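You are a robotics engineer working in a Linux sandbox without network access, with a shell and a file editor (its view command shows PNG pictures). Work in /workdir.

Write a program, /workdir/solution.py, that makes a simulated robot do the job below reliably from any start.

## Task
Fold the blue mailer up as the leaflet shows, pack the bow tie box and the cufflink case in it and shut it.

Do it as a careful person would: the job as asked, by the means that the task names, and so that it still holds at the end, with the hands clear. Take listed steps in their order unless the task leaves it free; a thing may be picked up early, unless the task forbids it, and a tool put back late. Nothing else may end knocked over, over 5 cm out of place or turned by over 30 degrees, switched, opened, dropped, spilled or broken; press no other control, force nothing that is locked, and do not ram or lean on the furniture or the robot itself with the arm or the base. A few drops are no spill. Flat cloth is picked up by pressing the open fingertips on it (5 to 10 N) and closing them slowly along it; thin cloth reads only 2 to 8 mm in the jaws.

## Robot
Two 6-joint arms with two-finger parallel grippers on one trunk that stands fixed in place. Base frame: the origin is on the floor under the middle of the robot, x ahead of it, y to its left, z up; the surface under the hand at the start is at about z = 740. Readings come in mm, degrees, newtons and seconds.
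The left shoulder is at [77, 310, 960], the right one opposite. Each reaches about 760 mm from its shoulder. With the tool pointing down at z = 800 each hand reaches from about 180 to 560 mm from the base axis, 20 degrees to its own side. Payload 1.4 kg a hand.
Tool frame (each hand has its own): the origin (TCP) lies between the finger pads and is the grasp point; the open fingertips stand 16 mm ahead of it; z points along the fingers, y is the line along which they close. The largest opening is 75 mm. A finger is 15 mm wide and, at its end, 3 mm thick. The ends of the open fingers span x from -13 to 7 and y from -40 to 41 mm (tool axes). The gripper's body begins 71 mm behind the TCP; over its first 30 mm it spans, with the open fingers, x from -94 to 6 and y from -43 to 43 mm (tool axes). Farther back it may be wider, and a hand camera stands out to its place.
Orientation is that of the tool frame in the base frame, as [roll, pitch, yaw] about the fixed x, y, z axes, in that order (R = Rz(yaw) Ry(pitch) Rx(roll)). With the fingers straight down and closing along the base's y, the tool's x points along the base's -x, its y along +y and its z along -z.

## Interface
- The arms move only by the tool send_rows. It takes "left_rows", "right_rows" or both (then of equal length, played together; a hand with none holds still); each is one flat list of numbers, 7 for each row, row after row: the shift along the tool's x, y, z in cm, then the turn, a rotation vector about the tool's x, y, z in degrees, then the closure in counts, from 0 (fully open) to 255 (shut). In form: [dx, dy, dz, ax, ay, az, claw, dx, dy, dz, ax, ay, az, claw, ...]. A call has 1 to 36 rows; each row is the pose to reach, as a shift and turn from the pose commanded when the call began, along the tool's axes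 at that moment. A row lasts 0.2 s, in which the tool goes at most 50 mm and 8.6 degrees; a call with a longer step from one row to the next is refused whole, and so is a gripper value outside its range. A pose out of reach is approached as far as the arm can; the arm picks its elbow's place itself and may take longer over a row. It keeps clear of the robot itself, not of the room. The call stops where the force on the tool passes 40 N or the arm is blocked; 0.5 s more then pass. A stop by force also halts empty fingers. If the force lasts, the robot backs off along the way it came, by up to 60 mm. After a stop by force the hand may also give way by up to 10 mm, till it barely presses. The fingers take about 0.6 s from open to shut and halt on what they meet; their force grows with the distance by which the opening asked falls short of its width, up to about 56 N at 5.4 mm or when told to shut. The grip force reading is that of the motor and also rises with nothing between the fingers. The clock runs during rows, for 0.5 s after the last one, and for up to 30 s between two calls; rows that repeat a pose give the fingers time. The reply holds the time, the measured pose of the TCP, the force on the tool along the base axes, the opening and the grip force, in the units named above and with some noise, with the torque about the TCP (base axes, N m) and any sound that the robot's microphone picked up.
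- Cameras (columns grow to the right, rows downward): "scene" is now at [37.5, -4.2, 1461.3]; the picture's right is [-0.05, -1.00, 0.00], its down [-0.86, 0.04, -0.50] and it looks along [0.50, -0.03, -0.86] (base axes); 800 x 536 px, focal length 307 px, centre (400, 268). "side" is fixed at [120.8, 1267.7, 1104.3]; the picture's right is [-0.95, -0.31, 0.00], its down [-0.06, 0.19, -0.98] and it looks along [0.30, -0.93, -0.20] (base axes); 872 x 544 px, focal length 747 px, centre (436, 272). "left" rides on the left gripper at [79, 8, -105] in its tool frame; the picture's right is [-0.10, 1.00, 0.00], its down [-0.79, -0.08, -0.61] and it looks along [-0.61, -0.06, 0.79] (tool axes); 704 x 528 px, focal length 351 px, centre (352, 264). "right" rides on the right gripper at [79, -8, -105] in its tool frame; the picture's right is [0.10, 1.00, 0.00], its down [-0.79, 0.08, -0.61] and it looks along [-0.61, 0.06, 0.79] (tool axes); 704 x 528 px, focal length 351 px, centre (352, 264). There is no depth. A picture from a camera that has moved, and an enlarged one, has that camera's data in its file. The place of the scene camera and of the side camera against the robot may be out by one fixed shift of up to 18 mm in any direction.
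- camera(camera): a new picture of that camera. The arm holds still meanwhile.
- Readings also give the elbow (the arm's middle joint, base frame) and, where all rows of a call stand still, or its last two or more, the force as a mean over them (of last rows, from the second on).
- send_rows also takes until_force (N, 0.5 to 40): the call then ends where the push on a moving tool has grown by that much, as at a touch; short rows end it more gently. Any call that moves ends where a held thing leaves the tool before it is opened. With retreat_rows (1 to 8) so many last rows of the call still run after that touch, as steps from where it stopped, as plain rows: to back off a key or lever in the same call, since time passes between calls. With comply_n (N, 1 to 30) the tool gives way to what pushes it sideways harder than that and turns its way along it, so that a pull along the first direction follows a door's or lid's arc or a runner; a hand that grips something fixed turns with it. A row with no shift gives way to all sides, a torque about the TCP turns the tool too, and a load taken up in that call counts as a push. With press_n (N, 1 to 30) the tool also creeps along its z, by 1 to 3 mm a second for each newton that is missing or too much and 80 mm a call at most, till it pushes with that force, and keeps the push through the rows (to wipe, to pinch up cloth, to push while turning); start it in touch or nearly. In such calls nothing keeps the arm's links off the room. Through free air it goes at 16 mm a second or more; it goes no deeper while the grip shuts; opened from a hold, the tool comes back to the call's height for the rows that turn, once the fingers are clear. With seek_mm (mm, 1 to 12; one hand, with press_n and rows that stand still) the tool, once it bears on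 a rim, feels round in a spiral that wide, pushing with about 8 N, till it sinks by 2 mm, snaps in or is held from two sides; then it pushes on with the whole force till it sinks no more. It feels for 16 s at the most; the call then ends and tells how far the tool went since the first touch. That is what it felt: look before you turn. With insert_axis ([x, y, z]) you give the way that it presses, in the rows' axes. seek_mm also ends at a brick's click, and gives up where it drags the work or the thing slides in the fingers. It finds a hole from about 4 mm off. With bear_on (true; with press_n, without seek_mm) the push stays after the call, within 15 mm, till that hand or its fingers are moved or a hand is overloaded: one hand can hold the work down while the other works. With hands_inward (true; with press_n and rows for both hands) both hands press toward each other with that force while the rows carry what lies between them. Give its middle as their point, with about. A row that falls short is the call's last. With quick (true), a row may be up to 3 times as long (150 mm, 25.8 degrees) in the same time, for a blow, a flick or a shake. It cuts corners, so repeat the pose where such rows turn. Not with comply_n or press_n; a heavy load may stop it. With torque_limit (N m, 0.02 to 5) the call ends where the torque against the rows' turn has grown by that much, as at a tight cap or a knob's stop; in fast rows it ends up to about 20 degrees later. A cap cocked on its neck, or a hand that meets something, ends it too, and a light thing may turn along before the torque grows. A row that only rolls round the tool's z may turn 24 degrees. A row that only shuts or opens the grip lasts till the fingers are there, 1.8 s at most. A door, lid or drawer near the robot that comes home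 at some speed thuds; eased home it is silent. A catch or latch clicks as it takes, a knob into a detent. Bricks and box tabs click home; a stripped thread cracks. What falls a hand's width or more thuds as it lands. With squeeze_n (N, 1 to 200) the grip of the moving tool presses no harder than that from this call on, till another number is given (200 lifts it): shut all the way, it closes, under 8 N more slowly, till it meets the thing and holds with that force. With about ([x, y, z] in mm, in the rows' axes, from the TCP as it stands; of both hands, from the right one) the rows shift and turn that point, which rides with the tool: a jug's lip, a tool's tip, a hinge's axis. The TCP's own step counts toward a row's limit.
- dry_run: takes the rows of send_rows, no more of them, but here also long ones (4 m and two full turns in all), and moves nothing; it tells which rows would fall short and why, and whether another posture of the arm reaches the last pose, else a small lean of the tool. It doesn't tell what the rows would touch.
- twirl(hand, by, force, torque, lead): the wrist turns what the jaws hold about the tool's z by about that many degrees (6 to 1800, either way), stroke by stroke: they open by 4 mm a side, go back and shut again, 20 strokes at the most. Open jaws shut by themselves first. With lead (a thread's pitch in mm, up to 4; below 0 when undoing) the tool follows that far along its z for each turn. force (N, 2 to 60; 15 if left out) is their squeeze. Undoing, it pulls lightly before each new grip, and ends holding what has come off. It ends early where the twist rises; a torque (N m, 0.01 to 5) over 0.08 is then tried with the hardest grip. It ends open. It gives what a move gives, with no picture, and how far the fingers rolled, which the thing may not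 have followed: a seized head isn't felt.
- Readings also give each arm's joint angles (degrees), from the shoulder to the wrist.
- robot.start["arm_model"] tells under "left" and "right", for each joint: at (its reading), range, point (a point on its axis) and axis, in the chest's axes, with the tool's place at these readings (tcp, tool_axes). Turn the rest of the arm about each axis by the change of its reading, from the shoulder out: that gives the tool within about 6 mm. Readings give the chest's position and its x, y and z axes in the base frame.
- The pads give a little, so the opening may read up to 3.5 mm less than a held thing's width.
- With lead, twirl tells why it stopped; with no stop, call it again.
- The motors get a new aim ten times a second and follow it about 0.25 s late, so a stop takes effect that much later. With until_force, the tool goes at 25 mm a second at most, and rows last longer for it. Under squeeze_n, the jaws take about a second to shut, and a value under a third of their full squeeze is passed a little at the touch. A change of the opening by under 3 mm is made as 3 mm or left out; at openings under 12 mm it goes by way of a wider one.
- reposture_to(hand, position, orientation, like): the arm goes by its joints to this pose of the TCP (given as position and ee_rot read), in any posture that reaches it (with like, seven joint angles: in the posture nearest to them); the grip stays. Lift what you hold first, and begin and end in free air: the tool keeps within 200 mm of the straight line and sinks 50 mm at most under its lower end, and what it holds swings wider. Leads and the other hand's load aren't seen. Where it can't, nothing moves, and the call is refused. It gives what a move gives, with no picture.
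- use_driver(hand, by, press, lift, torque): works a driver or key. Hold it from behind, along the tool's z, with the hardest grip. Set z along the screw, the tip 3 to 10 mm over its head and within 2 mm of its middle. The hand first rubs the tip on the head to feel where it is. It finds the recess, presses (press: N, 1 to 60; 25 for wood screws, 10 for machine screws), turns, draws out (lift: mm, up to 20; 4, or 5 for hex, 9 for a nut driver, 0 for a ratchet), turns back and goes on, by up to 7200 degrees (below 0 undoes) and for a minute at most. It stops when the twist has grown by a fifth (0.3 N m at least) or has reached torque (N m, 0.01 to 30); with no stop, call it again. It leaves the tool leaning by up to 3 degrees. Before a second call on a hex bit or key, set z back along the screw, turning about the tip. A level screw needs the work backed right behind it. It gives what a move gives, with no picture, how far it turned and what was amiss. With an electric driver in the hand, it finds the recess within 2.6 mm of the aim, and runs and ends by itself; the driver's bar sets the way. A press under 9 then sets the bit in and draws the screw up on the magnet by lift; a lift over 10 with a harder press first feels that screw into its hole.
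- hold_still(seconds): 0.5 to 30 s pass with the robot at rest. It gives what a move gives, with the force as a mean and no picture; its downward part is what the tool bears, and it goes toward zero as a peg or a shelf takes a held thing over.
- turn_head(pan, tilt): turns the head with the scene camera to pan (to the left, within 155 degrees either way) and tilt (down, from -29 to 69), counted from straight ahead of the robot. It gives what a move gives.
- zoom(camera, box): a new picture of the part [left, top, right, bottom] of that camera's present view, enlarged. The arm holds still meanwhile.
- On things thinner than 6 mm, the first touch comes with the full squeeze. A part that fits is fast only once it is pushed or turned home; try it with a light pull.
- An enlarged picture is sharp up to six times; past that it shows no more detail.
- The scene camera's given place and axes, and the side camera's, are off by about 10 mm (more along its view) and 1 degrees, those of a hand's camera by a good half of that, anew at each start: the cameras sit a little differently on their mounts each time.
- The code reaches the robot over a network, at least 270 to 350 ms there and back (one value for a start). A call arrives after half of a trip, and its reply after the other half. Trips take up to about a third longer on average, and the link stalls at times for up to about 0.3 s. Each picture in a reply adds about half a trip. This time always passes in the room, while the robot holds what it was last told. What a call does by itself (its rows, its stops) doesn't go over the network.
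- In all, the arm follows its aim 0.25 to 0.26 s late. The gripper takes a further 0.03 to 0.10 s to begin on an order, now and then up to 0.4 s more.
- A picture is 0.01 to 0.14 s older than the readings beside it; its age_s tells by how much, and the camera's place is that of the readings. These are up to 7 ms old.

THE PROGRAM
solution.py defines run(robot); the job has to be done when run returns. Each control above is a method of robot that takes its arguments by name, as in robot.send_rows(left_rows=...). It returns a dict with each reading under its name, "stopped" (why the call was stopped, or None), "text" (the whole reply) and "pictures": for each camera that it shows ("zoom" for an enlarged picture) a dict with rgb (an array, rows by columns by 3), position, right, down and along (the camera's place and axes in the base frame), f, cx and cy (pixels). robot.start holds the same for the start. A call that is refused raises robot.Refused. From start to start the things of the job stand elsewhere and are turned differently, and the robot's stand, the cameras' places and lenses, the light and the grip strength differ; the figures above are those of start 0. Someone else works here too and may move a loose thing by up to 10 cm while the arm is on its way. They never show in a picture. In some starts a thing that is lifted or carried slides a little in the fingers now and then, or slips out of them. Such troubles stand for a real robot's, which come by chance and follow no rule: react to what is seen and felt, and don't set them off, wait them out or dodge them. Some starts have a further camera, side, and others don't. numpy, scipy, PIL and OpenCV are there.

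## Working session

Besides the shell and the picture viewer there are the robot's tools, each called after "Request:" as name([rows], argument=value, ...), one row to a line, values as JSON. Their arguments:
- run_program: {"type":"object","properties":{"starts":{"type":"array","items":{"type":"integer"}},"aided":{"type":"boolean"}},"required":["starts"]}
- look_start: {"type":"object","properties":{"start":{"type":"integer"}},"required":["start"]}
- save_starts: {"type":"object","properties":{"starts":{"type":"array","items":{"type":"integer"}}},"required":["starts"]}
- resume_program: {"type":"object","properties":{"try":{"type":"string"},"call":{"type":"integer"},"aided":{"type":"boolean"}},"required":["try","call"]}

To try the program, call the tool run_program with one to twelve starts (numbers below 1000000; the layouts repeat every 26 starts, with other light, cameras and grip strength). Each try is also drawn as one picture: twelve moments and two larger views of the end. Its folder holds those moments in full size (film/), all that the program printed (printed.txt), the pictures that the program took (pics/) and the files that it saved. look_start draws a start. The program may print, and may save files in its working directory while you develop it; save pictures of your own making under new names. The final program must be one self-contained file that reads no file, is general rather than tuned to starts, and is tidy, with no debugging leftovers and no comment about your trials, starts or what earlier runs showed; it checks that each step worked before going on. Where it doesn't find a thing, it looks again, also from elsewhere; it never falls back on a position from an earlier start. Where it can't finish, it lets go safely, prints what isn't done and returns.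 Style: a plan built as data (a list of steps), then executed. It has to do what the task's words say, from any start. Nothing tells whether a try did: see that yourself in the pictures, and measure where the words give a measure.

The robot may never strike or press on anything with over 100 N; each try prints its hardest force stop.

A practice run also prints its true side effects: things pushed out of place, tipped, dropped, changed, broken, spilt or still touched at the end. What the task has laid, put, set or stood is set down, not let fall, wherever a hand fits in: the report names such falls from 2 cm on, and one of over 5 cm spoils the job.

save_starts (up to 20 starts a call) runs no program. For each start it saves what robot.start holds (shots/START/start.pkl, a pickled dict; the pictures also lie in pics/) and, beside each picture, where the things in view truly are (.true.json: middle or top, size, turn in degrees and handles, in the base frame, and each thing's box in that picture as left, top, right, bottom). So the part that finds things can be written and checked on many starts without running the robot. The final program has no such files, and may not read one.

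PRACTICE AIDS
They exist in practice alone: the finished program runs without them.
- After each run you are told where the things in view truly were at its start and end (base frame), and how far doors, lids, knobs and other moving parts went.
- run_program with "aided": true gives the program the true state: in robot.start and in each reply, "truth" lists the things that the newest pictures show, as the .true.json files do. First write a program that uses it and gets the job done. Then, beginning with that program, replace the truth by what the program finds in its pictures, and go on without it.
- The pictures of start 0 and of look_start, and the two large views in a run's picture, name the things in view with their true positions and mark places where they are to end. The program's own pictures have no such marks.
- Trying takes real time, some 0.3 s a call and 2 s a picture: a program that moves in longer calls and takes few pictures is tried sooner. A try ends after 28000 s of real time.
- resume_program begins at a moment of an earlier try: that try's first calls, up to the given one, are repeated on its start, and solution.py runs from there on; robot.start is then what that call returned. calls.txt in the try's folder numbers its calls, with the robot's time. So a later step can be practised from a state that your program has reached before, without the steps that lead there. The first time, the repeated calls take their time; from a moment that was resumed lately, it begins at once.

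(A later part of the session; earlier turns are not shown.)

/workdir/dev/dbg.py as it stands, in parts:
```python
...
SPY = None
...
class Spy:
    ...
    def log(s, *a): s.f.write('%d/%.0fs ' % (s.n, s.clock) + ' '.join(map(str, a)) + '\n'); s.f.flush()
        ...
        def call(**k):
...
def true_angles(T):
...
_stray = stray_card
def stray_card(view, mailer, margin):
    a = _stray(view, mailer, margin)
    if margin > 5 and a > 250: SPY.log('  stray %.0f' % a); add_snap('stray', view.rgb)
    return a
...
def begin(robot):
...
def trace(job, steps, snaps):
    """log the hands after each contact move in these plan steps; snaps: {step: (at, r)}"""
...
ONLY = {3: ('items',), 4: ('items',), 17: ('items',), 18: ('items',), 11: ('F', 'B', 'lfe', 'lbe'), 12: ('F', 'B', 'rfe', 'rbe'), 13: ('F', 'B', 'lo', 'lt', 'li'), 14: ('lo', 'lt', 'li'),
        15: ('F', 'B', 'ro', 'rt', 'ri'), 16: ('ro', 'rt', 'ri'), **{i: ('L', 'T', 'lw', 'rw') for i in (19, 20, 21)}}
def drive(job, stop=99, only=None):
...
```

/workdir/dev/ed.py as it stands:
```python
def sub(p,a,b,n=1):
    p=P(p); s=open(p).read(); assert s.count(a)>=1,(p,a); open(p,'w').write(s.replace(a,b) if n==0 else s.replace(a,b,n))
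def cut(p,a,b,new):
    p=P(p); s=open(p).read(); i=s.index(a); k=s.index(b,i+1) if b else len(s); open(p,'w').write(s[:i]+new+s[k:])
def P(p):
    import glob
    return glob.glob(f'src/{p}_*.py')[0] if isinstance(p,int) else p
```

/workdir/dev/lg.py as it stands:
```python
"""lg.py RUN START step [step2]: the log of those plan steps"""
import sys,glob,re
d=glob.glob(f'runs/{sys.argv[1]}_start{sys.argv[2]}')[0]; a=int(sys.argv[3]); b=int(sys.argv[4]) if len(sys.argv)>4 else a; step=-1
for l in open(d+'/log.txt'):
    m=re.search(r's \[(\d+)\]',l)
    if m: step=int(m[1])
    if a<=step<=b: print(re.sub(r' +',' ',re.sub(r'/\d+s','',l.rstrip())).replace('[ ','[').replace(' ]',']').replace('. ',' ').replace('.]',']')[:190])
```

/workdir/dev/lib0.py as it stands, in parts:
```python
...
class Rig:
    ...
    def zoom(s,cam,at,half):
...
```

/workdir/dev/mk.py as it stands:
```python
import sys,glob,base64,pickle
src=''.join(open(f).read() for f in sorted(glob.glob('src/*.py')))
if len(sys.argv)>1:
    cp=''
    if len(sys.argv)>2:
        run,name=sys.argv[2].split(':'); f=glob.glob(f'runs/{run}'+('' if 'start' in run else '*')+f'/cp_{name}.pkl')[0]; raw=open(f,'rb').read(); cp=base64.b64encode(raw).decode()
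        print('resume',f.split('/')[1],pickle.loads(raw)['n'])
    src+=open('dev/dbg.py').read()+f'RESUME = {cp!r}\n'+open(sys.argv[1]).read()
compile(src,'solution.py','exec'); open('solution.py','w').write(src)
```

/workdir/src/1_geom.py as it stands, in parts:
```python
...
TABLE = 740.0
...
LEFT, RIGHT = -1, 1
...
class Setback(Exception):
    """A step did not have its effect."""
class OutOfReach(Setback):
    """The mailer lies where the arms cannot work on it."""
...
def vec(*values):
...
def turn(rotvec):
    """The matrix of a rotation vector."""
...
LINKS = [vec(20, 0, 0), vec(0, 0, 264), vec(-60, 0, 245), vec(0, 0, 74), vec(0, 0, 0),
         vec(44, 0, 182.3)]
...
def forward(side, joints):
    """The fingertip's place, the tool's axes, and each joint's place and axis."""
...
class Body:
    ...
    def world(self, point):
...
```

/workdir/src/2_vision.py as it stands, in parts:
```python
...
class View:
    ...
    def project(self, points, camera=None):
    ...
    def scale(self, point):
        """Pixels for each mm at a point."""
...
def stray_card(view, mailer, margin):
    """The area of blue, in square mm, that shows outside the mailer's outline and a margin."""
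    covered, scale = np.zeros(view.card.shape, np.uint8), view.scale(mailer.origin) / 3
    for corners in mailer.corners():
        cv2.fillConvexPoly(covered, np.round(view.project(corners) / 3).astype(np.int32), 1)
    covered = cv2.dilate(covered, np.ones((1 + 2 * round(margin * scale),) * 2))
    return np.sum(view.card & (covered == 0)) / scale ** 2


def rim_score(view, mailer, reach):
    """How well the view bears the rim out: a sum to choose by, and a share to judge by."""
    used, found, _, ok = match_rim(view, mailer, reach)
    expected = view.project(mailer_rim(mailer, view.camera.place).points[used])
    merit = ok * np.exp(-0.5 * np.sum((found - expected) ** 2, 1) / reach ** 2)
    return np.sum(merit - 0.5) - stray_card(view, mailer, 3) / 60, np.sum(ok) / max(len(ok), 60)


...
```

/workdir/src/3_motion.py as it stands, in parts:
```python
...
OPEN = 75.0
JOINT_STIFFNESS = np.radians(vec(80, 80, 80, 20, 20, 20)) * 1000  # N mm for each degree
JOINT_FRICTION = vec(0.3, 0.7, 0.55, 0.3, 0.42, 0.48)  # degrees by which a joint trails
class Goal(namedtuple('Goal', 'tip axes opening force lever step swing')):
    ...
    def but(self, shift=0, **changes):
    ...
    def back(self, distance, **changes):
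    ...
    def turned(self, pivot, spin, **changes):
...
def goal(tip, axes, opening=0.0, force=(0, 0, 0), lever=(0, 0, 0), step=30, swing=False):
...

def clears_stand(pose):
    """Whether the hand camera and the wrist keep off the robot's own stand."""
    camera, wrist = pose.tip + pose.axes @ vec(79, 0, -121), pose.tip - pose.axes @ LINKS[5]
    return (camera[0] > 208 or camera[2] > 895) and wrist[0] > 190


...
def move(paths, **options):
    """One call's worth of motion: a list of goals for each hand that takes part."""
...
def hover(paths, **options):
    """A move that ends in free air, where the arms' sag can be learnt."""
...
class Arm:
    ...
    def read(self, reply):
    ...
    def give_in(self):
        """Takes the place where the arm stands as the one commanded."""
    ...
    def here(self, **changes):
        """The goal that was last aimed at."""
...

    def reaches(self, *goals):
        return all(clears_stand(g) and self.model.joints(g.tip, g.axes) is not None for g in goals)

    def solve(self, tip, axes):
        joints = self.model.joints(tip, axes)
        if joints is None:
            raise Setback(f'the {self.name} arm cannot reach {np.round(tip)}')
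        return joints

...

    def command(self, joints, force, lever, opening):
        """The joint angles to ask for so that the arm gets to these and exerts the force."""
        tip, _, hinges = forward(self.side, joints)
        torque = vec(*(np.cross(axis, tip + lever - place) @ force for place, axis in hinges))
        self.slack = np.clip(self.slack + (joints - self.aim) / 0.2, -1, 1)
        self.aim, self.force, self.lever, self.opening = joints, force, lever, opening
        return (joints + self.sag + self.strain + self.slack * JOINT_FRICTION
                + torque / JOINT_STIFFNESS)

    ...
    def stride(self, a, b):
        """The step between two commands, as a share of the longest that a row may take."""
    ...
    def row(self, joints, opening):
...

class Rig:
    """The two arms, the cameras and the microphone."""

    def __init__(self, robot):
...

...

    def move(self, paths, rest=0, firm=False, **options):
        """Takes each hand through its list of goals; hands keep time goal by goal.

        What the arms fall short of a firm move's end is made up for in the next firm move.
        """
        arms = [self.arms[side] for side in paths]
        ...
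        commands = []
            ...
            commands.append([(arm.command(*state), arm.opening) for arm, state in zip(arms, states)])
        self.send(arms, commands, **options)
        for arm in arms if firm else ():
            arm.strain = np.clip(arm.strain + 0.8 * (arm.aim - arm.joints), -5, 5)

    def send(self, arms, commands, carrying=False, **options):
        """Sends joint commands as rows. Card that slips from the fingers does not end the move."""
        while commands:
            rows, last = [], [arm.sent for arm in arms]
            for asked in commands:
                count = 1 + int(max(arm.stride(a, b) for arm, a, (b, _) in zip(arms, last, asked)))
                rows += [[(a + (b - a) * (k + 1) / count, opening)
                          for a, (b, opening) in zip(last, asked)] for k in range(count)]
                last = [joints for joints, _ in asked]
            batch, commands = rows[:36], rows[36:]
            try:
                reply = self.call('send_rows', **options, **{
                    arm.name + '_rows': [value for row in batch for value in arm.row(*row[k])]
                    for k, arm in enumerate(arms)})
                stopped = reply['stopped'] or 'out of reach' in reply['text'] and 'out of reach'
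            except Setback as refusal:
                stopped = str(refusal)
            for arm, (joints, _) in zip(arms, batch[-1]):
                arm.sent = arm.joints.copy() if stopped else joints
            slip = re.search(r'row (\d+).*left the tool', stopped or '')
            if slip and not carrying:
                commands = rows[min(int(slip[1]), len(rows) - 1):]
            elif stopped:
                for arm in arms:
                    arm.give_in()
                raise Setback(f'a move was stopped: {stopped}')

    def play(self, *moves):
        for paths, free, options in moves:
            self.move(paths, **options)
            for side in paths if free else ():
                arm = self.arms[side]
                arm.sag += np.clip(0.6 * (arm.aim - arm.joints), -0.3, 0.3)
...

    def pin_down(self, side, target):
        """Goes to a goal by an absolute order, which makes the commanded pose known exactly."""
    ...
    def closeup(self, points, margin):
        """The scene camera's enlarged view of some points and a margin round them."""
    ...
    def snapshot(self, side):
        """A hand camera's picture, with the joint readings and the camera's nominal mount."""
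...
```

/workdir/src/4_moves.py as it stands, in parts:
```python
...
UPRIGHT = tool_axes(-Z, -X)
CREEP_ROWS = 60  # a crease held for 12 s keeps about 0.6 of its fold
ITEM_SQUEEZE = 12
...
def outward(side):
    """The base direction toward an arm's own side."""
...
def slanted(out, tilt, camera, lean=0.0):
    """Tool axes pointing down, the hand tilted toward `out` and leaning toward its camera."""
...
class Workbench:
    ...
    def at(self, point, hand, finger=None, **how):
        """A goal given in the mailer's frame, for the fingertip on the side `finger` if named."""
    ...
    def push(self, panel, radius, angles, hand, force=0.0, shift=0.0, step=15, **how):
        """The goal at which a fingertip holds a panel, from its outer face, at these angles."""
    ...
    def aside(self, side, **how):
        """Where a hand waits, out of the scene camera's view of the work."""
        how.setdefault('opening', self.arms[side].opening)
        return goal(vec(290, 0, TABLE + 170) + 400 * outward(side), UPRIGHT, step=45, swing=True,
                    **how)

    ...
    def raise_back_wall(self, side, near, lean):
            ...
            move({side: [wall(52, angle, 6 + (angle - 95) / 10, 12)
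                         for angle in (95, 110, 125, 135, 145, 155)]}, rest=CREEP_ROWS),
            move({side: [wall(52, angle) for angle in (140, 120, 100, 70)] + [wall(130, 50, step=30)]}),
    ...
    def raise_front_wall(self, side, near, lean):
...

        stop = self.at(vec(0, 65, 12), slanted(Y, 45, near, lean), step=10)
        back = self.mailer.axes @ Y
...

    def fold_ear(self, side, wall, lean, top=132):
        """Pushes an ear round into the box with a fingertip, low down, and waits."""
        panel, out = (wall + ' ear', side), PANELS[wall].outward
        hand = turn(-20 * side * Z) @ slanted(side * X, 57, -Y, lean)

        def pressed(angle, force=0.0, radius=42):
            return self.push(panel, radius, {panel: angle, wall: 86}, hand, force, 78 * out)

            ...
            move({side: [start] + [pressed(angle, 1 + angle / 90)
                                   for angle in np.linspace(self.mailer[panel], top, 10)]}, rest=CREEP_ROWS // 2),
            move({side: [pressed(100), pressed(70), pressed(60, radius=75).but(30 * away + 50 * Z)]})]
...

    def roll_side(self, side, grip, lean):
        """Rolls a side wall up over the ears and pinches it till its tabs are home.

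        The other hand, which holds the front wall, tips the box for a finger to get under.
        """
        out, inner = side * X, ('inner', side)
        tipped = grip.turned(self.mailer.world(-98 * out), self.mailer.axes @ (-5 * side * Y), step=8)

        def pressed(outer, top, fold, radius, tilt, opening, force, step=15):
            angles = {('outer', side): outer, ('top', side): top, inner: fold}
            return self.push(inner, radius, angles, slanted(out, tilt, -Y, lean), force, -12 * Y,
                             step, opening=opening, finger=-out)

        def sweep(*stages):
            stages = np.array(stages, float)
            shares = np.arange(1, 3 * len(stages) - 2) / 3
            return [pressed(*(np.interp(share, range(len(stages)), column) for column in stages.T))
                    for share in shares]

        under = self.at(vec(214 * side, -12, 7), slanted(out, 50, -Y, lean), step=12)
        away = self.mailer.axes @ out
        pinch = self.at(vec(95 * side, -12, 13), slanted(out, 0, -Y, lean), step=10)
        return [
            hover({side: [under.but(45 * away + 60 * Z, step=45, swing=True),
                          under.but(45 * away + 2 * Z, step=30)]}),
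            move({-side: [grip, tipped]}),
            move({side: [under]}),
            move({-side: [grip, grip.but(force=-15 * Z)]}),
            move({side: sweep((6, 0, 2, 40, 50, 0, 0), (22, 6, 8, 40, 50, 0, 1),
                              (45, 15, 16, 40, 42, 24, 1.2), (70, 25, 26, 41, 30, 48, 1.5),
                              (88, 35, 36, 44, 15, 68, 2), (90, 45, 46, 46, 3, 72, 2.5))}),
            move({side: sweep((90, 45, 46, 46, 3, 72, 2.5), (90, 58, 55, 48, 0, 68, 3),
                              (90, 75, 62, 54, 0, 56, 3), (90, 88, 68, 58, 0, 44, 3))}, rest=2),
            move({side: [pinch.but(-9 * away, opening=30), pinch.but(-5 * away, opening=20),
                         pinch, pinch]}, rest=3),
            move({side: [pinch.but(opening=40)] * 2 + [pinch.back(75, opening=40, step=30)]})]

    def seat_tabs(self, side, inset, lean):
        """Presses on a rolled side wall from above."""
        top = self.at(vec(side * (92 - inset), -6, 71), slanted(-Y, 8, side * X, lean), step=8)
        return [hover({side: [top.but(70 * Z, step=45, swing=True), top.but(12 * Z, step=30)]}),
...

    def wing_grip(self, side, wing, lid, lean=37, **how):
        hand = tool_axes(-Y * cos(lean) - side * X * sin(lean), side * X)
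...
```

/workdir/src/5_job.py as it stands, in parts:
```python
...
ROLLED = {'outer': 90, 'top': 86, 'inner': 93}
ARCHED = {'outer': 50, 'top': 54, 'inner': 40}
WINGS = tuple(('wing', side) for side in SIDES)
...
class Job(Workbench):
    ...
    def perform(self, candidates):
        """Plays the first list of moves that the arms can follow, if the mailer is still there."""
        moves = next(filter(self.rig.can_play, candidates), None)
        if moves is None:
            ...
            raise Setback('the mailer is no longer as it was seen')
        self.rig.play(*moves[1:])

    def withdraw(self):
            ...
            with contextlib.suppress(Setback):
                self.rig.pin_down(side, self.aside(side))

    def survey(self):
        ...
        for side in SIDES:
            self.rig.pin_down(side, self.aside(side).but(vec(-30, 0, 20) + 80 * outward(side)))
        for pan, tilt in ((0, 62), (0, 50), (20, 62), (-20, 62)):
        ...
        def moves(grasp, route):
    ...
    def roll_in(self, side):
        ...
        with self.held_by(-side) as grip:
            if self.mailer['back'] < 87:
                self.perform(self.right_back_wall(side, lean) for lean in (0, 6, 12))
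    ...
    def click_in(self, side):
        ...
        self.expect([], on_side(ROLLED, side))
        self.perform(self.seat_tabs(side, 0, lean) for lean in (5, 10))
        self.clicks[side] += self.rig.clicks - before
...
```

```bash
cd /workdir && cat > /tmp/e.py <<'E'
exec(open('dev/ed.py').read())
# ---- motion
cut(3,'def clears_stand','Move = ','''def clears_stand(side, joints):
    """Whether the hand camera and the wrist keep off the robot's own stand."""
    tip, axes, _ = forward(side, joints)
    camera, wrist = tip + axes @ vec(79, 0, -121), tip - axes @ LINKS[5]
    return (camera[0] > 208 or camera[2] > 895) and wrist[0] > 190


''')
cut(3,'    def reaches(self','    def solve','''    def reaches(self, *goals):
        return all(joints is not None and clears_stand(self.side, joints)
                   for joints in (self.model.joints(g.tip, g.axes) for g in goals))

''')
cut(3,'    def command(self','    def tcp','''    def loaded(self, joints, force, lever):
        """The joint angles to ask for so that the arm stands at these and exerts the force."""
        tip, _, hinges = forward(self.side, joints)
        torque = vec(*(np.cross(axis, tip + lever - place) @ force for place, axis in hinges))
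        return joints + self.sag + torque / JOINT_STIFFNESS

    def command(self, joints, force, lever, opening):
        """Aims at the next state, and gives the joint angles to ask for on the way there."""
        self.slack = np.clip(self.slack + (joints - self.aim) / 0.2, -1, 1)
        self.aim, self.force, self.lever, self.opening = joints, force, lever, opening
        return self.loaded(joints, force, lever) + self.strain + self.slack * JOINT_FRICTION

''')
sub(3,'def move(self, paths, rest=0, firm=False, **options):','def move(self, paths, rest=0, wait=0, firm=False, **options):')
sub(3,'''keep time goal by goal.

''','''keep time goal by goal.

        The last goal is kept for `rest` rows and `wait` seconds more.
''')
sub(3,'''        self.send(arms, commands, **options)
''','''        self.send(arms, commands, **options)
        if wait:
            self.call('hold_still', seconds=wait)
''')
cut(3,'    def send(self','    def play','''    def send(self, arms, commands, carrying=False, **options):
        """Sends joint commands as rows.

        Card that slips from the fingers does not end the move, nor does a row that falls just short.
        """
        while commands:
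            rows, last = [], [arm.sent for arm in arms]
            for asked in commands:
                count = 1 + int(max(arm.stride(a, b) for arm, a, (b, _) in zip(arms, last, asked)))
                rows += [[(a + (b - a) * (k + 1) / count, opening)
                          for a, (b, opening) in zip(last, asked)] for k in range(count)]
                last = [joints for joints, _ in asked]
            played = min(len(rows), 36)
            try:
                reply = self.call('send_rows', **options, **as_rows(arms, rows[:played]))
                stopped, short = reply['stopped'], SHORTFALL.search(reply['text'])
            except Setback as refusal:
                stopped, short = str(refusal), None
            slip = None if carrying else re.search(r'row (\\d+).*left the tool', stopped or '')
            if short or slip:
                played = min(int((short or slip)[1]), len(rows) - bool(slip))
            for arm, (joints, _) in zip(arms, rows[played - 1]):
                arm.sent = arm.joints.copy() if stopped else joints
            if short and (float(short[2]) > 18 or float(short[3]) > 7):
                stopped = 'out of reach'
            if stopped and not slip:
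                for arm in arms:
                    arm.give_in()
                raise Setback(f'a move was stopped: {stopped}')
            commands = rows[played:]

''')
sub(3,'class Rig:','''SHORTFALL = re.compile(r'\\(row (\\d+):.*?short by ([\\d.]+) mm and ([\\d.]+) degrees')


def as_rows(arms, commands):
    """The robot's arguments for a list of commands, each with joints and opening for every arm."""
    return {arm.name + '_rows': [value for command in commands for value in arm.row(*command[k])]
            for k, arm in enumerate(arms)}


class Rig:''')
sub(3,'''    def pin_down''','''    def rehearse(self, moves):
        """Whether the robot itself finds the ends of these moves in reach and clear of itself."""
        goals, commands = {side: arm.here() for side, arm in self.arms.items()}, []
        for paths, _, _ in moves:
            goals.update({side: path[-1] for side, path in paths.items()})
            commands.append([(arm.loaded(arm.solve(g.tip, g.axes), g.force, g.lever), g.opening)
                             for arm, g in zip(self.arms.values(), goals.values())])
        with contextlib.suppress(Setback):
            reply = self.call('dry_run', **as_rows(self.arms.values(), commands))
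            return 'every row is in reach' in reply['text']

    def choose(self, candidates):
        """The first list of moves that the arms can follow, if possible with nothing short."""
        feasible = list(itertools.islice(filter(self.can_play, candidates), 6))
        if not feasible:
            raise OutOfReach('the work is out of reach')
        return next(filter(self.rehearse, feasible), feasible[0])

    def pin_down''')
# ---- moves
sub(4,'CREEP_ROWS = 60  # a crease held for 12 s keeps about 0.6 of its fold','CREEP = 12  # seconds for which a crease is held so that it keeps about 0.6 of its fold')
sub(4,'rest=CREEP_ROWS // 2','wait=CREEP / 2',0)
sub(4,'rest=CREEP_ROWS','wait=CREEP',0)
sub(4,'''        return goal(vec(290, 0, TABLE + 170) + 400 * outward(side), UPRIGHT, step=45, swing=True,
                    **how)''','''        return goal(vec(260, 0, TABLE + 180) + 480 * outward(side), UPRIGHT, step=45, swing=True,
                    **how)''')
sub(4,"stop = self.at(vec(0, 65, 12), slanted(Y, 45, near, lean), step=10)","stop = self.at(vec(0, 65, 13), slanted(Y, 54, near, lean), step=10)")
cut(4,'    def roll_side','    def wing_grip','''    def roll_side(self, side, grip, lean):
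        """Rolls a side wall up over the ears, pinches it and presses its tabs home.

        If it lies flat, the other hand, which holds the front wall, tips the box for a finger to
        get under. If it stands in an arch, the open fingers gather it up.
        """
        out, inner, away = side * X, ('inner', side), self.mailer.axes @ (side * X)
        tipped = grip.turned(self.mailer.world(-98 * out), self.mailer.axes @ (-5 * side * Y), step=8)

        def hand(tilt):
            return slanted(out, tilt, -Y, lean)

        def pressed(outer, top, fold, radius, tilt, opening, force):
            angles = {('outer', side): outer, ('top', side): top, inner: fold}
            return self.push(inner, radius, angles, hand(tilt), force, -12 * Y, opening=opening,
                             finger=-out)

        def sweep(*stages):
            stages = np.array(stages, float)
            shares = np.arange(1, 3 * len(stages) - 2) / 3
            return [pressed(*(np.interp(share, range(len(stages)), column) for column in stages.T))
                    for share in shares]

        def gathered(distance, tilt, opening):
            return self.at(vec(distance * side, -12, 45), hand(tilt), opening=opening, finger=out,
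                           step=15)

        if self.mailer['outer', side] > 25:
            start = gathered(190, 45, OPEN)
            rolling = [
                hover({side: [start.but(70 * Z, step=45, swing=True), start]}),
                move({side: [gathered(102, 45, OPEN), gathered(101, 30, 66), gathered(101, 15, 58),
                             gathered(102, 0, 50), pressed(90, 88, 68, 58, 0, 44, 3)]}, rest=2)]
        else:
            under = self.at(vec(214 * side, -12, 8.5), hand(50), step=8)
            rolling = [
                hover({side: [under.but(45 * away + 60 * Z, step=45, swing=True),
                              under.but(45 * away + 2 * Z, step=30)]}),
                move({-side: [grip, tipped]}),
                move({side: [under]}),
                move({-side: [grip, grip.but(force=-15 * Z)]}),
                move({side: sweep((6, 0, 2, 40, 50, 0, 0), (22, 6, 8, 40, 50, 0, 1),
                                  (45, 15, 16, 40, 42, 24, 1.2), (70, 25, 26, 41, 30, 48, 1.5),
                                  (88, 35, 36, 44, 15, 68, 2), (90, 45, 46, 46, 3, 72, 2.5))}),
                move({side: sweep((90, 45, 46, 46, 3, 72, 2.5), (90, 58, 55, 48, 0, 68, 3),
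                                  (90, 75, 62, 54, 0, 56, 3), (90, 88, 68, 58, 0, 44, 3))}, rest=2)]
        pinch = self.at(vec(95 * side, -12, 14), hand(0), step=10)
        sunk, loose = pinch.but(-5 * Z, force=-22 * Z), pinch.but(opening=30)
        top = self.at(vec(93 * side, -8, 72), hand(0), step=8)
        return rolling + [
            move({side: [pinch.but(-9 * away, opening=30), pinch.but(-5 * away, opening=20),
                         pinch, pinch]}, rest=3),
            move({side: [pinch, pinch, sunk]}, rest=5, squeeze_n=8),
            move({side: [sunk.but(opening=30), loose, top.but(12 * Z, opening=30, step=30)]},
                 squeeze_n=200),
            move({side: [top.but(12 * Z), top.but(12 * Z), top, top.but(force=-18 * Z)]}, rest=4),
            move({side: [top, top.back(30, step=30).but(15 * Z + 40 * away)]})]

    def seat_tabs(self, side, lean):
        """Presses on a rolled side wall from above, over each of its tabs."""
        tops = [self.at(vec(side * 92, v, 71), slanted(-Y, 8, side * X, lean), step=8)
                for v in (-30, 18)]
        return [hover({side: [tops[0].but(70 * Z, step=45, swing=True), tops[0].but(12 * Z, step=30)]}),
                *(move({side: [top.but(12 * Z), top, *[top.but(force=-22 * Z)] * 5, top, top.but(12 * Z)]})
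                  for top in tops),
                move({side: [tops[0].but(60 * Z, step=30)]})]

''')
# ---- job
sub(5,"ARCHED = {'outer': 50, 'top': 54, 'inner': 40}","ARCHED = {'outer': 51, 'top': 42, 'inner': 61}")
cut(5,'        moves = next(filter(self.rig.can_play','        self.rig.play(*moves[1:])','''        moves = self.rig.choose(candidates)
        self.rig.play(moves[0])
        view = self.rig.closeup(np.vstack(self.mailer.corners()), 100)
        swaying = [self.mailer.but({'back': self.mailer['back'] + sway}) for sway in (-7, 0, 7)]
        if stray_card(view, swaying, 12) > 900:
            raise Setback('the mailer is no longer as it was seen')
''')
sub(5,"self.aside(side).but(vec(-30, 0, 20) + 80 * outward(side)))","self.aside(side))")
sub(5,"self.seat_tabs(side, 0, lean)","self.seat_tabs(side, lean)")
sub(5,"            if self.mailer['back'] < 87:","            if self.mailer['back'] < 87 and self.mailer['outer', side] < 25:")
sub(2,'def stray_card(view, mailer, margin):','def stray_card(view, shapes, margin):')
sub(2,"outside the mailer's outline and a margin.","outside these mailers' outlines and a margin.")
sub(2,'''view.scale(mailer.origin) / 3
    for corners in mailer.corners():''','''view.scale(shapes[0].origin) / 3
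    for corners in itertools.chain(*(mailer.corners() for mailer in shapes)):''')
sub(2,'stray_card(view, mailer, 3)','stray_card(view, [mailer], 3)')
E
python3 /tmp/e.py && cat > dev/x.py <<'E'
def run(robot):
    j=begin(robot); trace(j,[13,14],{}); drive(j,15)
    # what is the commanded pose after a short row?
    a=j.arms[RIGHT]; g=goal((330,-250,TABLE+60),UPRIGHT,step=30,swing=True)
    j.rig.play(hover({RIGHT:[g]},rest=2),hover({RIGHT:[g]},rest=2)); SPY.log('before',a.tip)
    try: j.rig.play(move({RIGHT:[g.but(-X*(45+4*k),swing=False) for k in range(9)]}))
    except Setback as e: SPY.log(e); a.sent=None
    SPY.log('at',a.tip)
    if a.sent is not None: j.rig.play(move({RIGHT:[g]},rest=2)); SPY.log('after',a.tip)
E
python3 dev/mk.py dev/x.py 052_start3:13
```

```text
resume 052_start3 170
```

Request:
resume_program(try="052_start3", call=170, aided=true)

```text
start 3: the program ran to its end; ended at 619 s after 95 calls; force stops 1, the hardest at 40 N; side effects: none; picture: runs/054_start3/film.png
truly, at the start (base frame, mm): blue mailer middle [467.0, 150.0, 741.0], turned -163.0 degrees; bow tie box middle [541.0, 377.0, 749.0], turned -59.0 degrees; blue mailer inside top [468.0, 146.0, 743.0], turned -163.0 degrees; cufflink case middle [519.0, -406.0, 751.0], turned -173.0 degrees; blue mailer front wall middle [440.0, 238.0, 741.0], turned to 0.0 degrees (shut 90.0, open 0.0); blue mailer right front ear middle [324.0, 202.0, 741.0], turned to -0.0 degrees (shut 90.0, open 0.0); blue mailer right lid wing middle [413.0, -58.0, 741.0], turned to 0.0 degrees (shut 90.0, open 0.0)
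truly, at the end (base frame, mm): blue mailer middle [423.0, -9.0, 741.0], turned -89.0 degrees; bow tie box middle [375.0, 455.0, 749.0], turned 90.0 degrees; blue mailer inside top [427.0, -9.0, 743.0], turned -89.0 degrees; cufflink case middle [386.0, -475.0, 751.0], turned -89.0 degrees; blue mailer right inner wall middle [425.0, -214.0, 742.0], turned to -0.0 degrees (shut 90.0, open 0.0); blue mailer right wall top middle [425.0, -178.0, 742.0], turned to 0.0 degrees (shut 90.0, open 0.0); blue mailer right front ear middle [384.0, -106.0, 779.0], turned to 87.1 degrees (shut 90.0, open 0.0); blue mailer right outer wall middle [425.0, -141.0, 742.0], turned to 0.2 degrees (shut 90.0, open 0.0); blue mailer right back ear middle [461.0, -109.0, 776.0], turned to 78.7 degrees (shut 90.0, open 0.0); blue mailer right lid wing middle [498.0, -120.0, 865.0], turned to 0.1 degrees (shut 90.0, open 0.0); blue mailer front wall middle [357.0, -10.0, 774.0], turned to 77.0 degrees (shut 90.0, open 0.0); blue mailer back wall middle [486.0, -9.0, 775.0], turned to 83.4 degrees (shut 90.0, open 0.0); blue mailer lid middle [497.0, -8.0, 865.0], turned to -0.4 degrees (shut 90.0, open 0.0); blue mailer tuck flap middle [499.0, -8.0, 951.0], turned to 17.1 degrees (shut 90.0, open 0.0); blue mailer left front ear middle [382.0, 88.0, 779.0], turned to 85.1 degrees (shut 90.0, open 0.0); blue mailer left inner wall middle [422.0, 100.0, 811.0], turned to 73.5 degrees (shut 90.0, open 0.0)
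truly, parts that move: blue mailer front wall turns from 90 (shut) to 0 (open) degrees: 0 at the start, 0 to 137.8 on the way, 77 at the end; blue mailer right front ear turns from 90 (shut) to 0 (open) degrees: -0 at the start, -4.4 to 148.4 on the way, 87.1 at the end; blue mailer right lid wing turns from 90 (shut) to 0 (open) degrees: 0 at the start, 0 to 0.1 on the way, 0.1 at the end; blue mailer right outer wall turns from 90 (shut) to 0 (open) degrees: -0 at the start, -0.3 to 4.1 on the way, 0.2 at the end; blue mailer right wall top turns from 90 (shut) to 0 (open) degrees: -0 at the start, -0.1 to -0 on the way, 0 at the end; blue mailer left front ear turns from 90 (shut) to 0 (open) degrees: 0 at the start, -4.4 to 144.9 on the way, 85.1 at the end; blue mailer right inner wall turns from 90 (shut) to 0 (open) degrees: -0 at the start, -0.1 to -0 on the way, -0 at the end; blue mailer tuck flap turns from 90 (shut) to 0 (open) degrees: 18.2 at the start, 17.1 to 18.2 on the way, 17.1 at the end
```

```bash
cd /workdir && python3 dev/lg.py 054 3 13 20 | cut -c1-170
```

```text
170 [13] roll the left side wall in
174  r[50.6 -62.6 33.7] F[5 -1 18] w2.2 F=86 B=75 M[422 -9 741] y-90 t0
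178  l[-87.7 64.8 44.9] F[-1 7 -3] w0.0 F=90 B=92 M[421 -9 745] y-89 t4
179  l[-178.5 80.2 62.8] F[2 -4 2] w0.0 F=86 B=86 M[422 -9 742] y-89 t0
183  r[53.9 -60.2 40.5] F[-3 3 -1] w2.2 F=86 B=86 M[421 -8 749] y-89 t4
184  l[-222.7 -12.8 6.6] F[-8 2 -2] w0.0 F=86 B=86 M[421 -10 748] y-89 t4
185  r[55.3 -64.2 33.8] F[5 -3 17] w2.2 li=4 F=87 lt=5 lo=6 B=86 M[420 -14 742] y-90 t0
186  l[-90.1 -11.2 74.2] F[-5 -4 3] w70.3 lt=64 li=26 lo=90 F=87 B=82 M[420 -14 741] y-90 t0
187  l[-94.8 -12.7 13.8] F[2 -0 3] w44.2 lo=90 li=96 lt=69 F=87 B=83 M[420 -14 741] y-90 t0
188  l[-92.1 -11.7 14.1] F[4 3 0] w8.4 lo=90 li=111 lt=69 F=87 B=83 M[420 -13 742] y-90 t0
189  l[-93.5 -15.1 3.6] F[1 -1 21] w9.4 lo=90 li=110 lt=70 F=87 B=83 M[420 -13 741] y-90 t0
190  l[-90.7 -9 82.9] F[-1 -1 -3] w30.4 li=66 lt=40 F=87 lo=63 M[420 -13 742] y-90 t0
191  l[-89.1 -9.6 72.2] F[0 -3 22] w0.0 li=75 lt=42 F=87 lo=54 B=83 M[420 -13 741] y-90 t0
192  l[-133 -18.2 116.3] F[2 3 -1] w0.0 F=87 li=64 lt=39 lo=50 B=83 M[420 -13 742] y-90 t0
193  r[69.8 -61.7 117.1] F[-0 -2 -3] w40.2 li=64 lt=39 lo=50 F=77 M[420 -13 741] y-90 t0
195 see 0.96 [431.4 -5.9 -90.2] err [11.4 7.1 -0.2] t0 B=82/? lo=51/50 lt=40/39 li=63/64
199  r[51.1 -62 33.4] F[-1 0 20] w2.2 F=87 B=81 li=64 M[424 -14 742] y-90 t0
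203  l[-89.4 -9.7 17] F[2 -0 4] w43.8 lo=89 li=103 lt=53 F=86 B=79 M[424 -14 741] y-90 t0
204  l[-96 -9.1 16.3] F[3 3 1] w8.3 lo=90 li=123 lt=56 F=86 B=80 M[424 -14 742] y-90 t0
205 !! stopped in row 7 (left hand): the force on the tool passed its limit at 40 N (the readings are from after the stop); the commanded pose is now the measured one
205 PRINT roll the left side wall in: a move was stopped: stopped in row 7 (left hand): the force on the tool passed its limit at 40 N (the readings are from after the st
206  l[-94.3 -29.4 120.4] F[0 -0 -3] w30.0 F=87 li=71 lt=39 lo=52 B=81 M[424 -12 742] y-90 t0
207  r[62.6 -42.3 191.6] F[-3 -1 -3] w22.3 li=71 lt=39 lo=51 F=77 B=79 M[435 -4 741] y-92 t0
208  l[-485.5 -172.8 180] F[1 -1 -1] w30.0 F=77 B=79 li=71 M[435 -4 741] y-92 t0
210  r[462.8 -143 162.2] F[-3 -1 -1] w22.3 lt=39 li=71 lo=51 M[435 -4 741] y-92 t0
213 see 0.96 [445.9 3.2 -92.4] err [10.9 7.2 -0.4] t0 B=78/? lo=52/51 lt=42/39 li=65/71
217  l[0.7 -60.9 34.6] F[-4 -3 4] w2.1 F=87 li=71 B=78 lo=51 lt=39 M[435 -5 741] y-92 t0
218  l[8 -72.2 35.3] F[1 4 2] w2.1 F=85 li=71 B=78 lo=51 lt=39 M[425 -8 741] y-89 t0
219  l[-2.3 -81.5 118.4] F[1 1 -3] w40.0 F=77 li=71 lt=39 lo=51 B=78 M[425 -7 741] y-89 t0
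221 see 0.97 [436 -0.5 -89.4] err [11 6.5 -0.4] t0 B=77/? F=78/?
225  r[-1.1 -63 34] F[-2 1 6] w2.1 F=86 li=71 B=77 lo=51 lt=39 M[424 -6 741] y-88 t0
226  r[-1.2 -67.5 35] F[-2 4 2] w2.1 F=85 li=71 B=77 lo=51 lt=39 M[422 -8 741] y-89 t0
227  r[5.8 -75.2 118.3] F[-1 -1 -3] w40.0 F=77 li=71 B=77 lo=51 lt=39 M[420 -9 741] y-89 t0
229 see 0.96 [431.4 -1.5 -89.6] err [11.4 7.5 -0.6] t0 B=76/? F=78/?
233  r[51.4 -63.2 31.2] F[0 -0 18] w2.2 F=87 B=76 li=71 M[422 -9 741] y-89 t0
237  l[-82.4 -5.9 25.6] F[3 -1 6] w44.2 li=104 lo=89 lt=42 F=87 B=76 M[422 -9 741] y-89 t0
238  l[-96 -5.8 24.5] F[1 1 3] w8.3 li=124 lo=90 lt=55 F=87 B=78 M[423 -9 742] y-89 t0
239  l[-93.1 -7.9 4] F[-1 -2 23] w18.3 lo=90 li=122 lt=48 F=86 B=80 M[423 -9 741] y-89 t0
240  l[-94.4 -9.7 81.8] F[1 2 -3] w29.5 li=73 lt=39 F=87 lo=56 M[422 -9 742] y-89 t0
241  l[-84.5 -10 72.8] F[0 -2 21] w0.0 li=79 lt=36 F=86 lo=59 B=81 M[422 -9 741] y-89 t0
242  l[-127.5 -18.5 116.7] F[3 5 0] w0.0 F=87 li=73 lt=37 lo=52 B=81 M[422 -9 741] y-89 t0
243  r[69.3 -61 113.6] F[-2 1 -3] w40.2 li=73 lt=37 lo=52 F=77 M[422 -9 741] y-89 t0
245 see 0.97 [433.9 -2 -89.9] err [11.9 7 -0.9] t0 B=80/? lo=53/52 lt=41/37 li=66/73
249  r[52.7 -63.2 31.9] F[0 -0 16] w2.2 F=87 B=80 li=73 M[424 -10 741] y-90 t0
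253  l[-88.9 -10.8 16.6] F[2 -0 4] w44.2 lo=89 li=106 lt=49 F=87 B=79 M[424 -10 741] y-90 t0
254  l[-96.8 -10.8 15.4] F[3 3 -1] w8.3 lo=90 li=124 lt=56 F=87 B=80 M[423 -9 742] y-89 t0
255  l[-96.7 -14 3.5] F[0 -2 23] w10.2 lo=90 li=121 lt=57 F=87 B=81 M[423 -9 741] y-89 t0
256  l[-94 -9.2 81.8] F[-1 -2 -3] w30.2 li=74 lt=39 F=87 lo=55 M[423 -9 742] y-89 t0
257  l[-76.5 -8.6 69.6] F[0 -3 20] w0.0 li=79 lt=36 F=87 lo=67 B=84 M[423 -9 741] y-89 t0
258  l[-127.2 -18.4 116.8] F[3 4 0] w0.0 F=87 li=74 lt=37 lo=52 B=83 M[423 -9 742] y-89 t0
259  r[70.6 -61.9 115.1] F[-1 0 -2] w40.2 li=74 lt=37 lo=52 F=77 M[423 -9 741] y-89 t0
261 see 0.96 [434.9 -2.3 -90.1] err [11.9 6.7 -1.1] t0 B=82/? lo=53/52 lt=41/37 li=67/74
261 FAILED 13
263 before [327.2 -248.2 798.5]
264  r[247.7 -181.4 60.7] F[1 3 -0] w0.0 F=77 B=83 li=74 M[423 -9 741] y-89 t0
264 at [253.1 -249.8 800.7]
265  r[247.9 -99.7 60.9] F[-1 -4 -0] w0.0 F=77 B=83 li=74 M[423 -9 741] y-89 t0
265 after [334.9 -250.1 800.9]
```

```bash
cd /workdir
cat > /tmp/e.py <<'E'
exec(open('dev/ed.py').read())
sub(4,'''        sunk, loose = pinch.but(-5 * Z, force=-22 * Z), pinch.but(opening=30)
''','''        loose = pinch.but(opening=30)
''')
sub(4,'''            move({side: [pinch, pinch, sunk]}, rest=5, squeeze_n=8),
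            move({side: [sunk.but(opening=30), loose, top.but(12 * Z, opening=30, step=30)]},
                 squeeze_n=200),
''','''            move({side: [pinch.but(opening=12)] * 3 + [loose, top.but(12 * Z, opening=30, step=30)]}),
''')
sub(4,'def fold_ear(self, side, wall, lean, top=132):','def fold_ear(self, side, wall, lean, top=144):')
sub(4,'''        hand = turn(-20 * side * Z) @ slanted(side * X, 57, -Y, lean)
''','''        hand = turn(-20 * side * Z) @ slanted(side * X, 57, -Y, lean)
        upright = 86 if wall == 'front' else self.mailer[wall]
''')
sub(4,'{panel: angle, wall: 86}','{panel: angle, wall: upright}')
sub(4,'''top, 10)]}, wait=CREEP / 2),''','''top, 10)]}, wait=CREEP),''')
sub(5,"            if self.mailer['back'] < 87 and self.mailer['outer', side] < 25:","            if self.mailer['back'] < 87:")
E
python3 /tmp/e.py && cat > dev/x.py <<'E'
def run(robot):
    j=begin(robot); j.mailer=j.mailer; trace(j,[11,13,14],{}); ONLY[13]+=('lbe','lfe'); drive(j,15,[11,13,14])
E
python3 dev/mk.py dev/x.py 052_start3:11
```

```text
resume 052_start3 138
```

Request:
resume_program(try="052_start3", call=138, aided=true)

```text
start 3: the program ran to its end; ended at 489 s after 75 calls; force stops 0; side effects: none; picture: runs/055_start3/film.png
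truly, at the start (base frame, mm): blue mailer middle [467.0, 150.0, 741.0], turned -163.0 degrees; bow tie box middle [541.0, 377.0, 749.0], turned -59.0 degrees; blue mailer inside top [468.0, 146.0, 743.0], turned -163.0 degrees; cufflink case middle [519.0, -406.0, 751.0], turned -173.0 degrees; blue mailer front wall middle [440.0, 238.0, 741.0], turned to 0.0 degrees (shut 90.0, open 0.0); blue mailer right front ear middle [324.0, 202.0, 741.0], turned to -0.0 degrees (shut 90.0, open 0.0); blue mailer right lid wing middle [413.0, -58.0, 741.0], turned to 0.0 degrees (shut 90.0, open 0.0)
truly, at the end (base frame, mm): blue mailer middle [419.0, -12.0, 741.0], turned -91.0 degrees; bow tie box middle [375.0, 455.0, 749.0], turned 90.0 degrees; blue mailer inside top [423.0, -12.0, 743.0], turned -91.0 degrees; cufflink case middle [386.0, -475.0, 751.0], turned -89.0 degrees; blue mailer right inner wall middle [414.0, -217.0, 743.0], turned to 0.1 degrees (shut 90.0, open 0.0); blue mailer right wall top middle [415.0, -180.0, 742.0], turned to 1.2 degrees (shut 90.0, open 0.0); blue mailer right front ear middle [352.0, -131.0, 773.0], turned to -0.9 degrees (shut 90.0, open 0.0); blue mailer right outer wall middle [416.0, -144.0, 742.0], turned to 0.3 degrees (shut 90.0, open 0.0); blue mailer right lid wing middle [488.0, -125.0, 866.0], turned to 0.1 degrees (shut 90.0, open 0.0); blue mailer left front ear middle [384.0, 84.0, 777.0], turned to 89.5 degrees (shut 90.0, open 0.0); blue mailer left wall top middle [421.0, 84.0, 810.0], turned to 69.7 degrees (shut 90.0, open 0.0)
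truly, parts that move: blue mailer front wall turns from 90 (shut) to 0 (open) degrees: 0 at the start, 0 to 137.8 on the way, 82.8 at the end; blue mailer right front ear turns from 90 (shut) to 0 (open) degrees: -0 at the start, -4.4 to -0 on the way, -0.9 at the end; blue mailer right lid wing turns from 90 (shut) to 0 (open) degrees: 0 at the start, 0 to 0.1 on the way, 0.1 at the end; blue mailer right outer wall turns from 90 (shut) to 0 (open) degrees: -0 at the start, -0.3 to 2.4 on the way, 0.3 at the end; blue mailer right wall top turns from 90 (shut) to 0 (open) degrees: -0 at the start, -0.1 to 1.7 on the way, 1.2 at the end; blue mailer left front ear turns from 90 (shut) to 0 (open) degrees: 0 at the start, -4.4 to 157.8 on the way, 89.5 at the end; blue mailer right inner wall turns from 90 (shut) to 0 (open) degrees: -0 at the start, -0.1 to 0.1 on the way, 0.1 at the end; blue mailer tuck flap turns from 90 (shut) to 0 (open) degrees: 18.2 at the start, 17.2 to 18.2 on the way, 18.1 at the end
```

```bash
cd /workdir && python3 dev/lg.py 055 3 11 20 | cut -c1-170 | head -42
```

```text
138 [11] fold the left ears in
142  r[49.1 -63.4 31.6] F[-0 1 17] w2.2 F=87 B=75 lbe=-12 M[414 -8 742] y-90 t0
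147  l[-62.1 -39.5 20.3] F[-1 2 1] w0.0 lfe=158 F=86 lbe=-12 B=75 M[414 -8 742] y-90 t0
148  l[-168.5 4.4 74.1] F[1 -1 -4] w0.0 F=86 lfe=94 lbe=-12 B=75 M[414 -8 742] y-90 t0
153  l[-65.3 44.1 28.5] F[-3 -3 2] w0.0 lbe=149 F=86 lfe=94 B=70 M[416 -9 741] y-91 t0
154  l[-165.9 3.7 86] F[1 4 -2] w0.0 F=86 lfe=94 lbe=89 B=70 M[416 -9 742] y-91 t0
155  r[67 -60 116] F[-0 -1 -1] w40.2 lfe=94 lbe=89 F=77 M[416 -9 741] y-91 t0
157 see 0.96 [426.9 -1.9 -91.4] err [10.9 7.1 -0.4] t0 B=68/? F=78/? lfe=93/94 lbe=89/?
157 [13] roll the left side wall in
161  r[51.9 -61.5 32.1] F[-0 -3 16] w2.2 F=87 B=70 lfe=94 lbe=89 M[419 -9 742] y-91 t0
165  l[-90.4 63.9 44.7] F[-1 7 -2] w0.0 lbe=89 F=90 lfe=94 B=92 M[419 -9 745] y-91 t3
166  l[-179.6 76.2 63.8] F[3 -6 3] w0.0 F=87 lbe=89 B=86 lfe=94 M[419 -9 741] y-91 t0
170  r[53.3 -59 41.2] F[-4 3 0] w2.2 F=87 B=86 lfe=94 M[419 -9 751] y-91 t4
171  l[-220.2 -8.9 7.2] F[-4 4 -4] w0.0 F=87 B=86 lfe=94 lbe=89 M[421 -13 750] y-91 t4
172  r[54.6 -61.5 32.2] F[5 -3 18] w2.2 li=4 F=87 lt=4 lo=7 B=85 lfe=94 lbe=89 M[420 -14 742] y-91 t0
173  l[-89 -11.1 73] F[-3 -2 3] w70.4 lt=78 li=12 lfe=94 lo=90 F=87 lbe=92 B=85 M[420 -14 741] y-91 t0
174  l[-91.7 -10.7 17.5] F[2 0 3] w43.7 lfe=91 lo=90 li=63 lt=98 lbe=90 F=87 B=86 M[420 -14 741] y-91 t0
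175  l[-92.8 -9.2 18.2] F[3 3 -0] w8.5 lfe=90 lo=90 li=110 lt=71 lbe=90 F=87 B=86 M[420 -14 742] y-91 t0
176  l[-92 -7.1 83.6] F[-1 -1 -2] w29.5 lt=69 F=87 li=109 lfe=90 lo=90 lbe=90 B=86 M[420 -14 741] y-91 t0
177  l[-92.3 -9.3 72.3] F[-1 -3 22] w0.0 lt=70 li=109 lfe=90 lo=90 F=87 lbe=90 B=86 M[420 -14 741] y-91 t0
178  l[-131.7 -16.9 117.4] F[3 3 1] w0.0 F=87 lt=70 lfe=90 lo=90 li=109 lbe=90 B=86 M[420 -14 742] y-91 t0
179  r[67.5 -60.7 114.9] F[-1 -1 -4] w40.2 lt=70 lfe=90 lo=90 li=109 F=87 lbe=90 M[419 -12 741] y-91 t0
181 see 0.94 [429.6 -6.1 -91.7] err [10.6 5.9 -0.7] t0 B=84/? lo=88/? lt=87/70 li=92/?
181 [14] click the left tabs home
185  l[-91.3 -30.7 80.2] F[2 0 -2] w0.0 lt=70 li=109 lo=90 M[419 -12 741] y-91 t0
186  l[-95.4 20.1 79.5] F[-0 -1 -2] w0.0 lt=70 li=109 lo=90 M[419 -12 741] y-91 t0
187  l[-93.3 -27.9 129.9] F[3 6 -0] w0.0 lt=70 li=109 lo=90 M[419 -12 741] y-91 t0
189 see 0.81 [429.9 -5.9 -91.8] err [10.9 6.1 -0.8] t0 B=84/? lt!87/70
193  l[-92.3 -30.1 81.5] F[2 4 -2] w0.0 lt=70 li=109 lo=90 M[419 -12 741] y-91 t0
194  l[-94.6 17.4 78.7] F[0 -1 -3] w0.0 lt=70 li=109 lo=90 M[419 -12 741] y-91 t0
195  l[-93 -30.4 128.5] F[3 4 -1] w0.0 lt=70 li=109 lo=90 M[419 -12 741] y-91 t0
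197 see 0.82 [429.9 -5.8 -91.8] err [10.9 6.2 -0.8] t0 B=84/? lt!87/70
201  l[-93.4 -30.9 80.7] F[0 -0 -4] w0.0 lt=70 li=109 lo=90 M[419 -12 741] y-92 t0
202  l[-95 18.3 80.1] F[1 0 -2] w0.0 lt=70 li=109 lo=90 M[419 -12 741] y-92 t0
203  l[-93.6 -30.4 129.1] F[2 3 -1] w0.0 lt=70 li=109 lo=90 M[419 -12 741] y-92 t0
205 see 0.82 [429.9 -5.6 -91.9] err [10.9 6.4 0.1] t0 B=84/? lt!87/70
209  l[-91.5 -32.4 81.9] F[3 4 -2] w0.0 lt=70 li=108 lo=90 M[419 -12 741] y-91 t0
210  l[-96 17 80.9] F[3 4 -1] w0.0 lt=70 li=108 lo=90 M[419 -12 741] y-91 t0
211  l[-92.1 -30.4 129.9] F[3 5 1] w0.0 lt=70 li=108 lo=90 M[419 -12 741] y-91 t0
213 see 0.82 [429.9 -5.4 -91.8] err [10.9 6.6 -0.8] t0 B=83/? lt!87/70
213 FAILED 14
```

```bash
cd /workdir && ls runs | tail -3 && ls runs/055_start3/cp_*
cat > dev/x.py <<'E'
def run(robot):
    j=begin(robot); j.step=14
    for k,(p,t,l) in enumerate((((-20,0,70),35,0),((-10,-20,75),30,20),((-190,0,40),-40,0))):
        side=RIGHT if k<2 else LEFT
        g=j.at(vec(*p),slanted(X,t-35 if k<2 else -20,X if k<2 else -X,0) if False else slanted(-Y,12+l,X if k<2 else -X,8 if k<2 else 35),opening=OPEN,step=45,swing=True)
        g=g.but(35*Z)
        if not j.arms[side].reaches(g): SPY.log('no',k); continue
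        j.rig.play(hover({side:[g.but(60*Z),g.but(step=20,swing=False)]},rest=1))
        v=j.rig.snapshot(side).view; P=j.mailer.world([(-91,-50,3),(-91,50,3),(-95,-50,70),(-95,50,70)]); px=v.project(P); SPY.log(px)
        lo,hi=np.clip(px.min(0)-25,0,v.size),np.clip(px.max(0)+25,0,v.size)
        z=SPY.zoom(camera=j.arms[side].name,box=[int(x) for x in (*lo,*hi)])['pictures']['zoom']['rgb']
        cv2.imwrite('z%d.png'%k,((np.asarray(z)[:,:,::-1]/255.)**0.6*255).astype(np.uint8))
        SPY.log({short(k):v for k,v in true_angles(SPY.now).items()})
        j.rig.play(hover({side:[g.but(60*Z,swing=False),j.aside(side)]}))
E
python3 dev/mk.py dev/x.py 055:14
```

```text
053_start3
054_start3
055_start3
runs/055_start3/cp_12.pkl
runs/055_start3/cp_14.pkl
resume 055_start3 181
```

Request:
resume_program(try="055_start3", call=181, aided=true)

```text
start 3: the program ran to its end; ended at 436 s after 12 calls; force stops 0; side effects: none; picture: runs/056_start3/film.png
truly, at the start (base frame, mm): blue mailer middle [467.0, 150.0, 741.0], turned -163.0 degrees; bow tie box middle [541.0, 377.0, 749.0], turned -59.0 degrees; blue mailer inside top [468.0, 146.0, 743.0], turned -163.0 degrees; cufflink case middle [519.0, -406.0, 751.0], turned -173.0 degrees; blue mailer front wall middle [440.0, 238.0, 741.0], turned to 0.0 degrees (shut 90.0, open 0.0); blue mailer right front ear middle [324.0, 202.0, 741.0], turned to -0.0 degrees (shut 90.0, open 0.0); blue mailer right lid wing middle [413.0, -58.0, 741.0], turned to 0.0 degrees (shut 90.0, open 0.0)
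truly, at the end (base frame, mm): blue mailer middle [365.0, 68.0, 741.0], turned -86.0 degrees; bow tie box middle [375.0, 455.0, 749.0], turned 90.0 degrees; blue mailer inside top [369.0, 68.0, 743.0], turned -86.0 degrees; cufflink case middle [386.0, -475.0, 751.0], turned -89.0 degrees; blue mailer left wall top middle [355.0, 209.0, 796.0], turned to 50.2 degrees (shut 90.0, open 0.0); blue mailer left inner wall middle [357.0, 177.0, 809.0], turned to 63.8 degrees (shut 90.0, open 0.0); blue mailer left outer wall middle [356.0, 188.0, 767.0], turned to 49.5 degrees (shut 90.0, open 0.0); blue mailer left lid wing middle [433.0, 185.0, 865.0], turned to -0.0 degrees (shut 90.0, open 0.0); blue mailer left front ear middle [317.0, 161.0, 779.0], turned to 87.3 degrees (shut 90.0, open 0.0); blue mailer left back ear middle [396.0, 167.0, 777.0], turned to 86.6 degrees (shut 90.0, open 0.0); blue mailer right inner wall middle [378.0, -137.0, 742.0], turned to 0.0 degrees (shut 90.0, open 0.0); blue mailer front wall middle [298.0, 63.0, 774.0], turned to 76.4 degrees (shut 90.0, open 0.0); blue mailer tuck flap middle [442.0, 73.0, 951.0], turned to 18.2 degrees (shut 90.0, open 0.0); blue mailer lid middle [440.0, 73.0, 865.0], turned to 1.4 degrees (shut 90.0, open 0.0); blue mailer right wall top middle [376.0, -101.0, 742.0], turned to 0.7 degrees (shut 90.0, open 0.0)
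truly, parts that move: blue mailer front wall turns from 90 (shut) to 0 (open) degrees: 0 at the start, 0 to 90.1 on the way, 76.4 at the end; blue mailer right front ear turns from 90 (shut) to 0 (open) degrees: -0 at the start, -1.1 to -0 on the way, -0.9 at the end; blue mailer right lid wing turns from 90 (shut) to 0 (open) degrees: 0 at the start, 0 to 0.2 on the way, 0.2 at the end; blue mailer left inner wall turns from 90 (shut) to 0 (open) degrees: 0.4 at the start, 0.3 to 109.5 on the way, 63.8 at the end; blue mailer right inner wall turns from 90 (shut) to 0 (open) degrees: -0.1 at the start, -0.1 to 0.1 on the way, 0 at the end; blue mailer left wall top turns from 90 (shut) to 0 (open) degrees: 0.4 at the start, 0.3 to 97.8 on the way, 50.2 at the end; blue mailer left front ear turns from 90 (shut) to 0 (open) degrees: -1.1 at the start, -1.1 to 157.8 on the way, 87.3 at the end; blue mailer right wall top turns from 90 (shut) to 0 (open) degrees: -0.1 at the start, -0.1 to 1.7 on the way, 0.7 at the end
```

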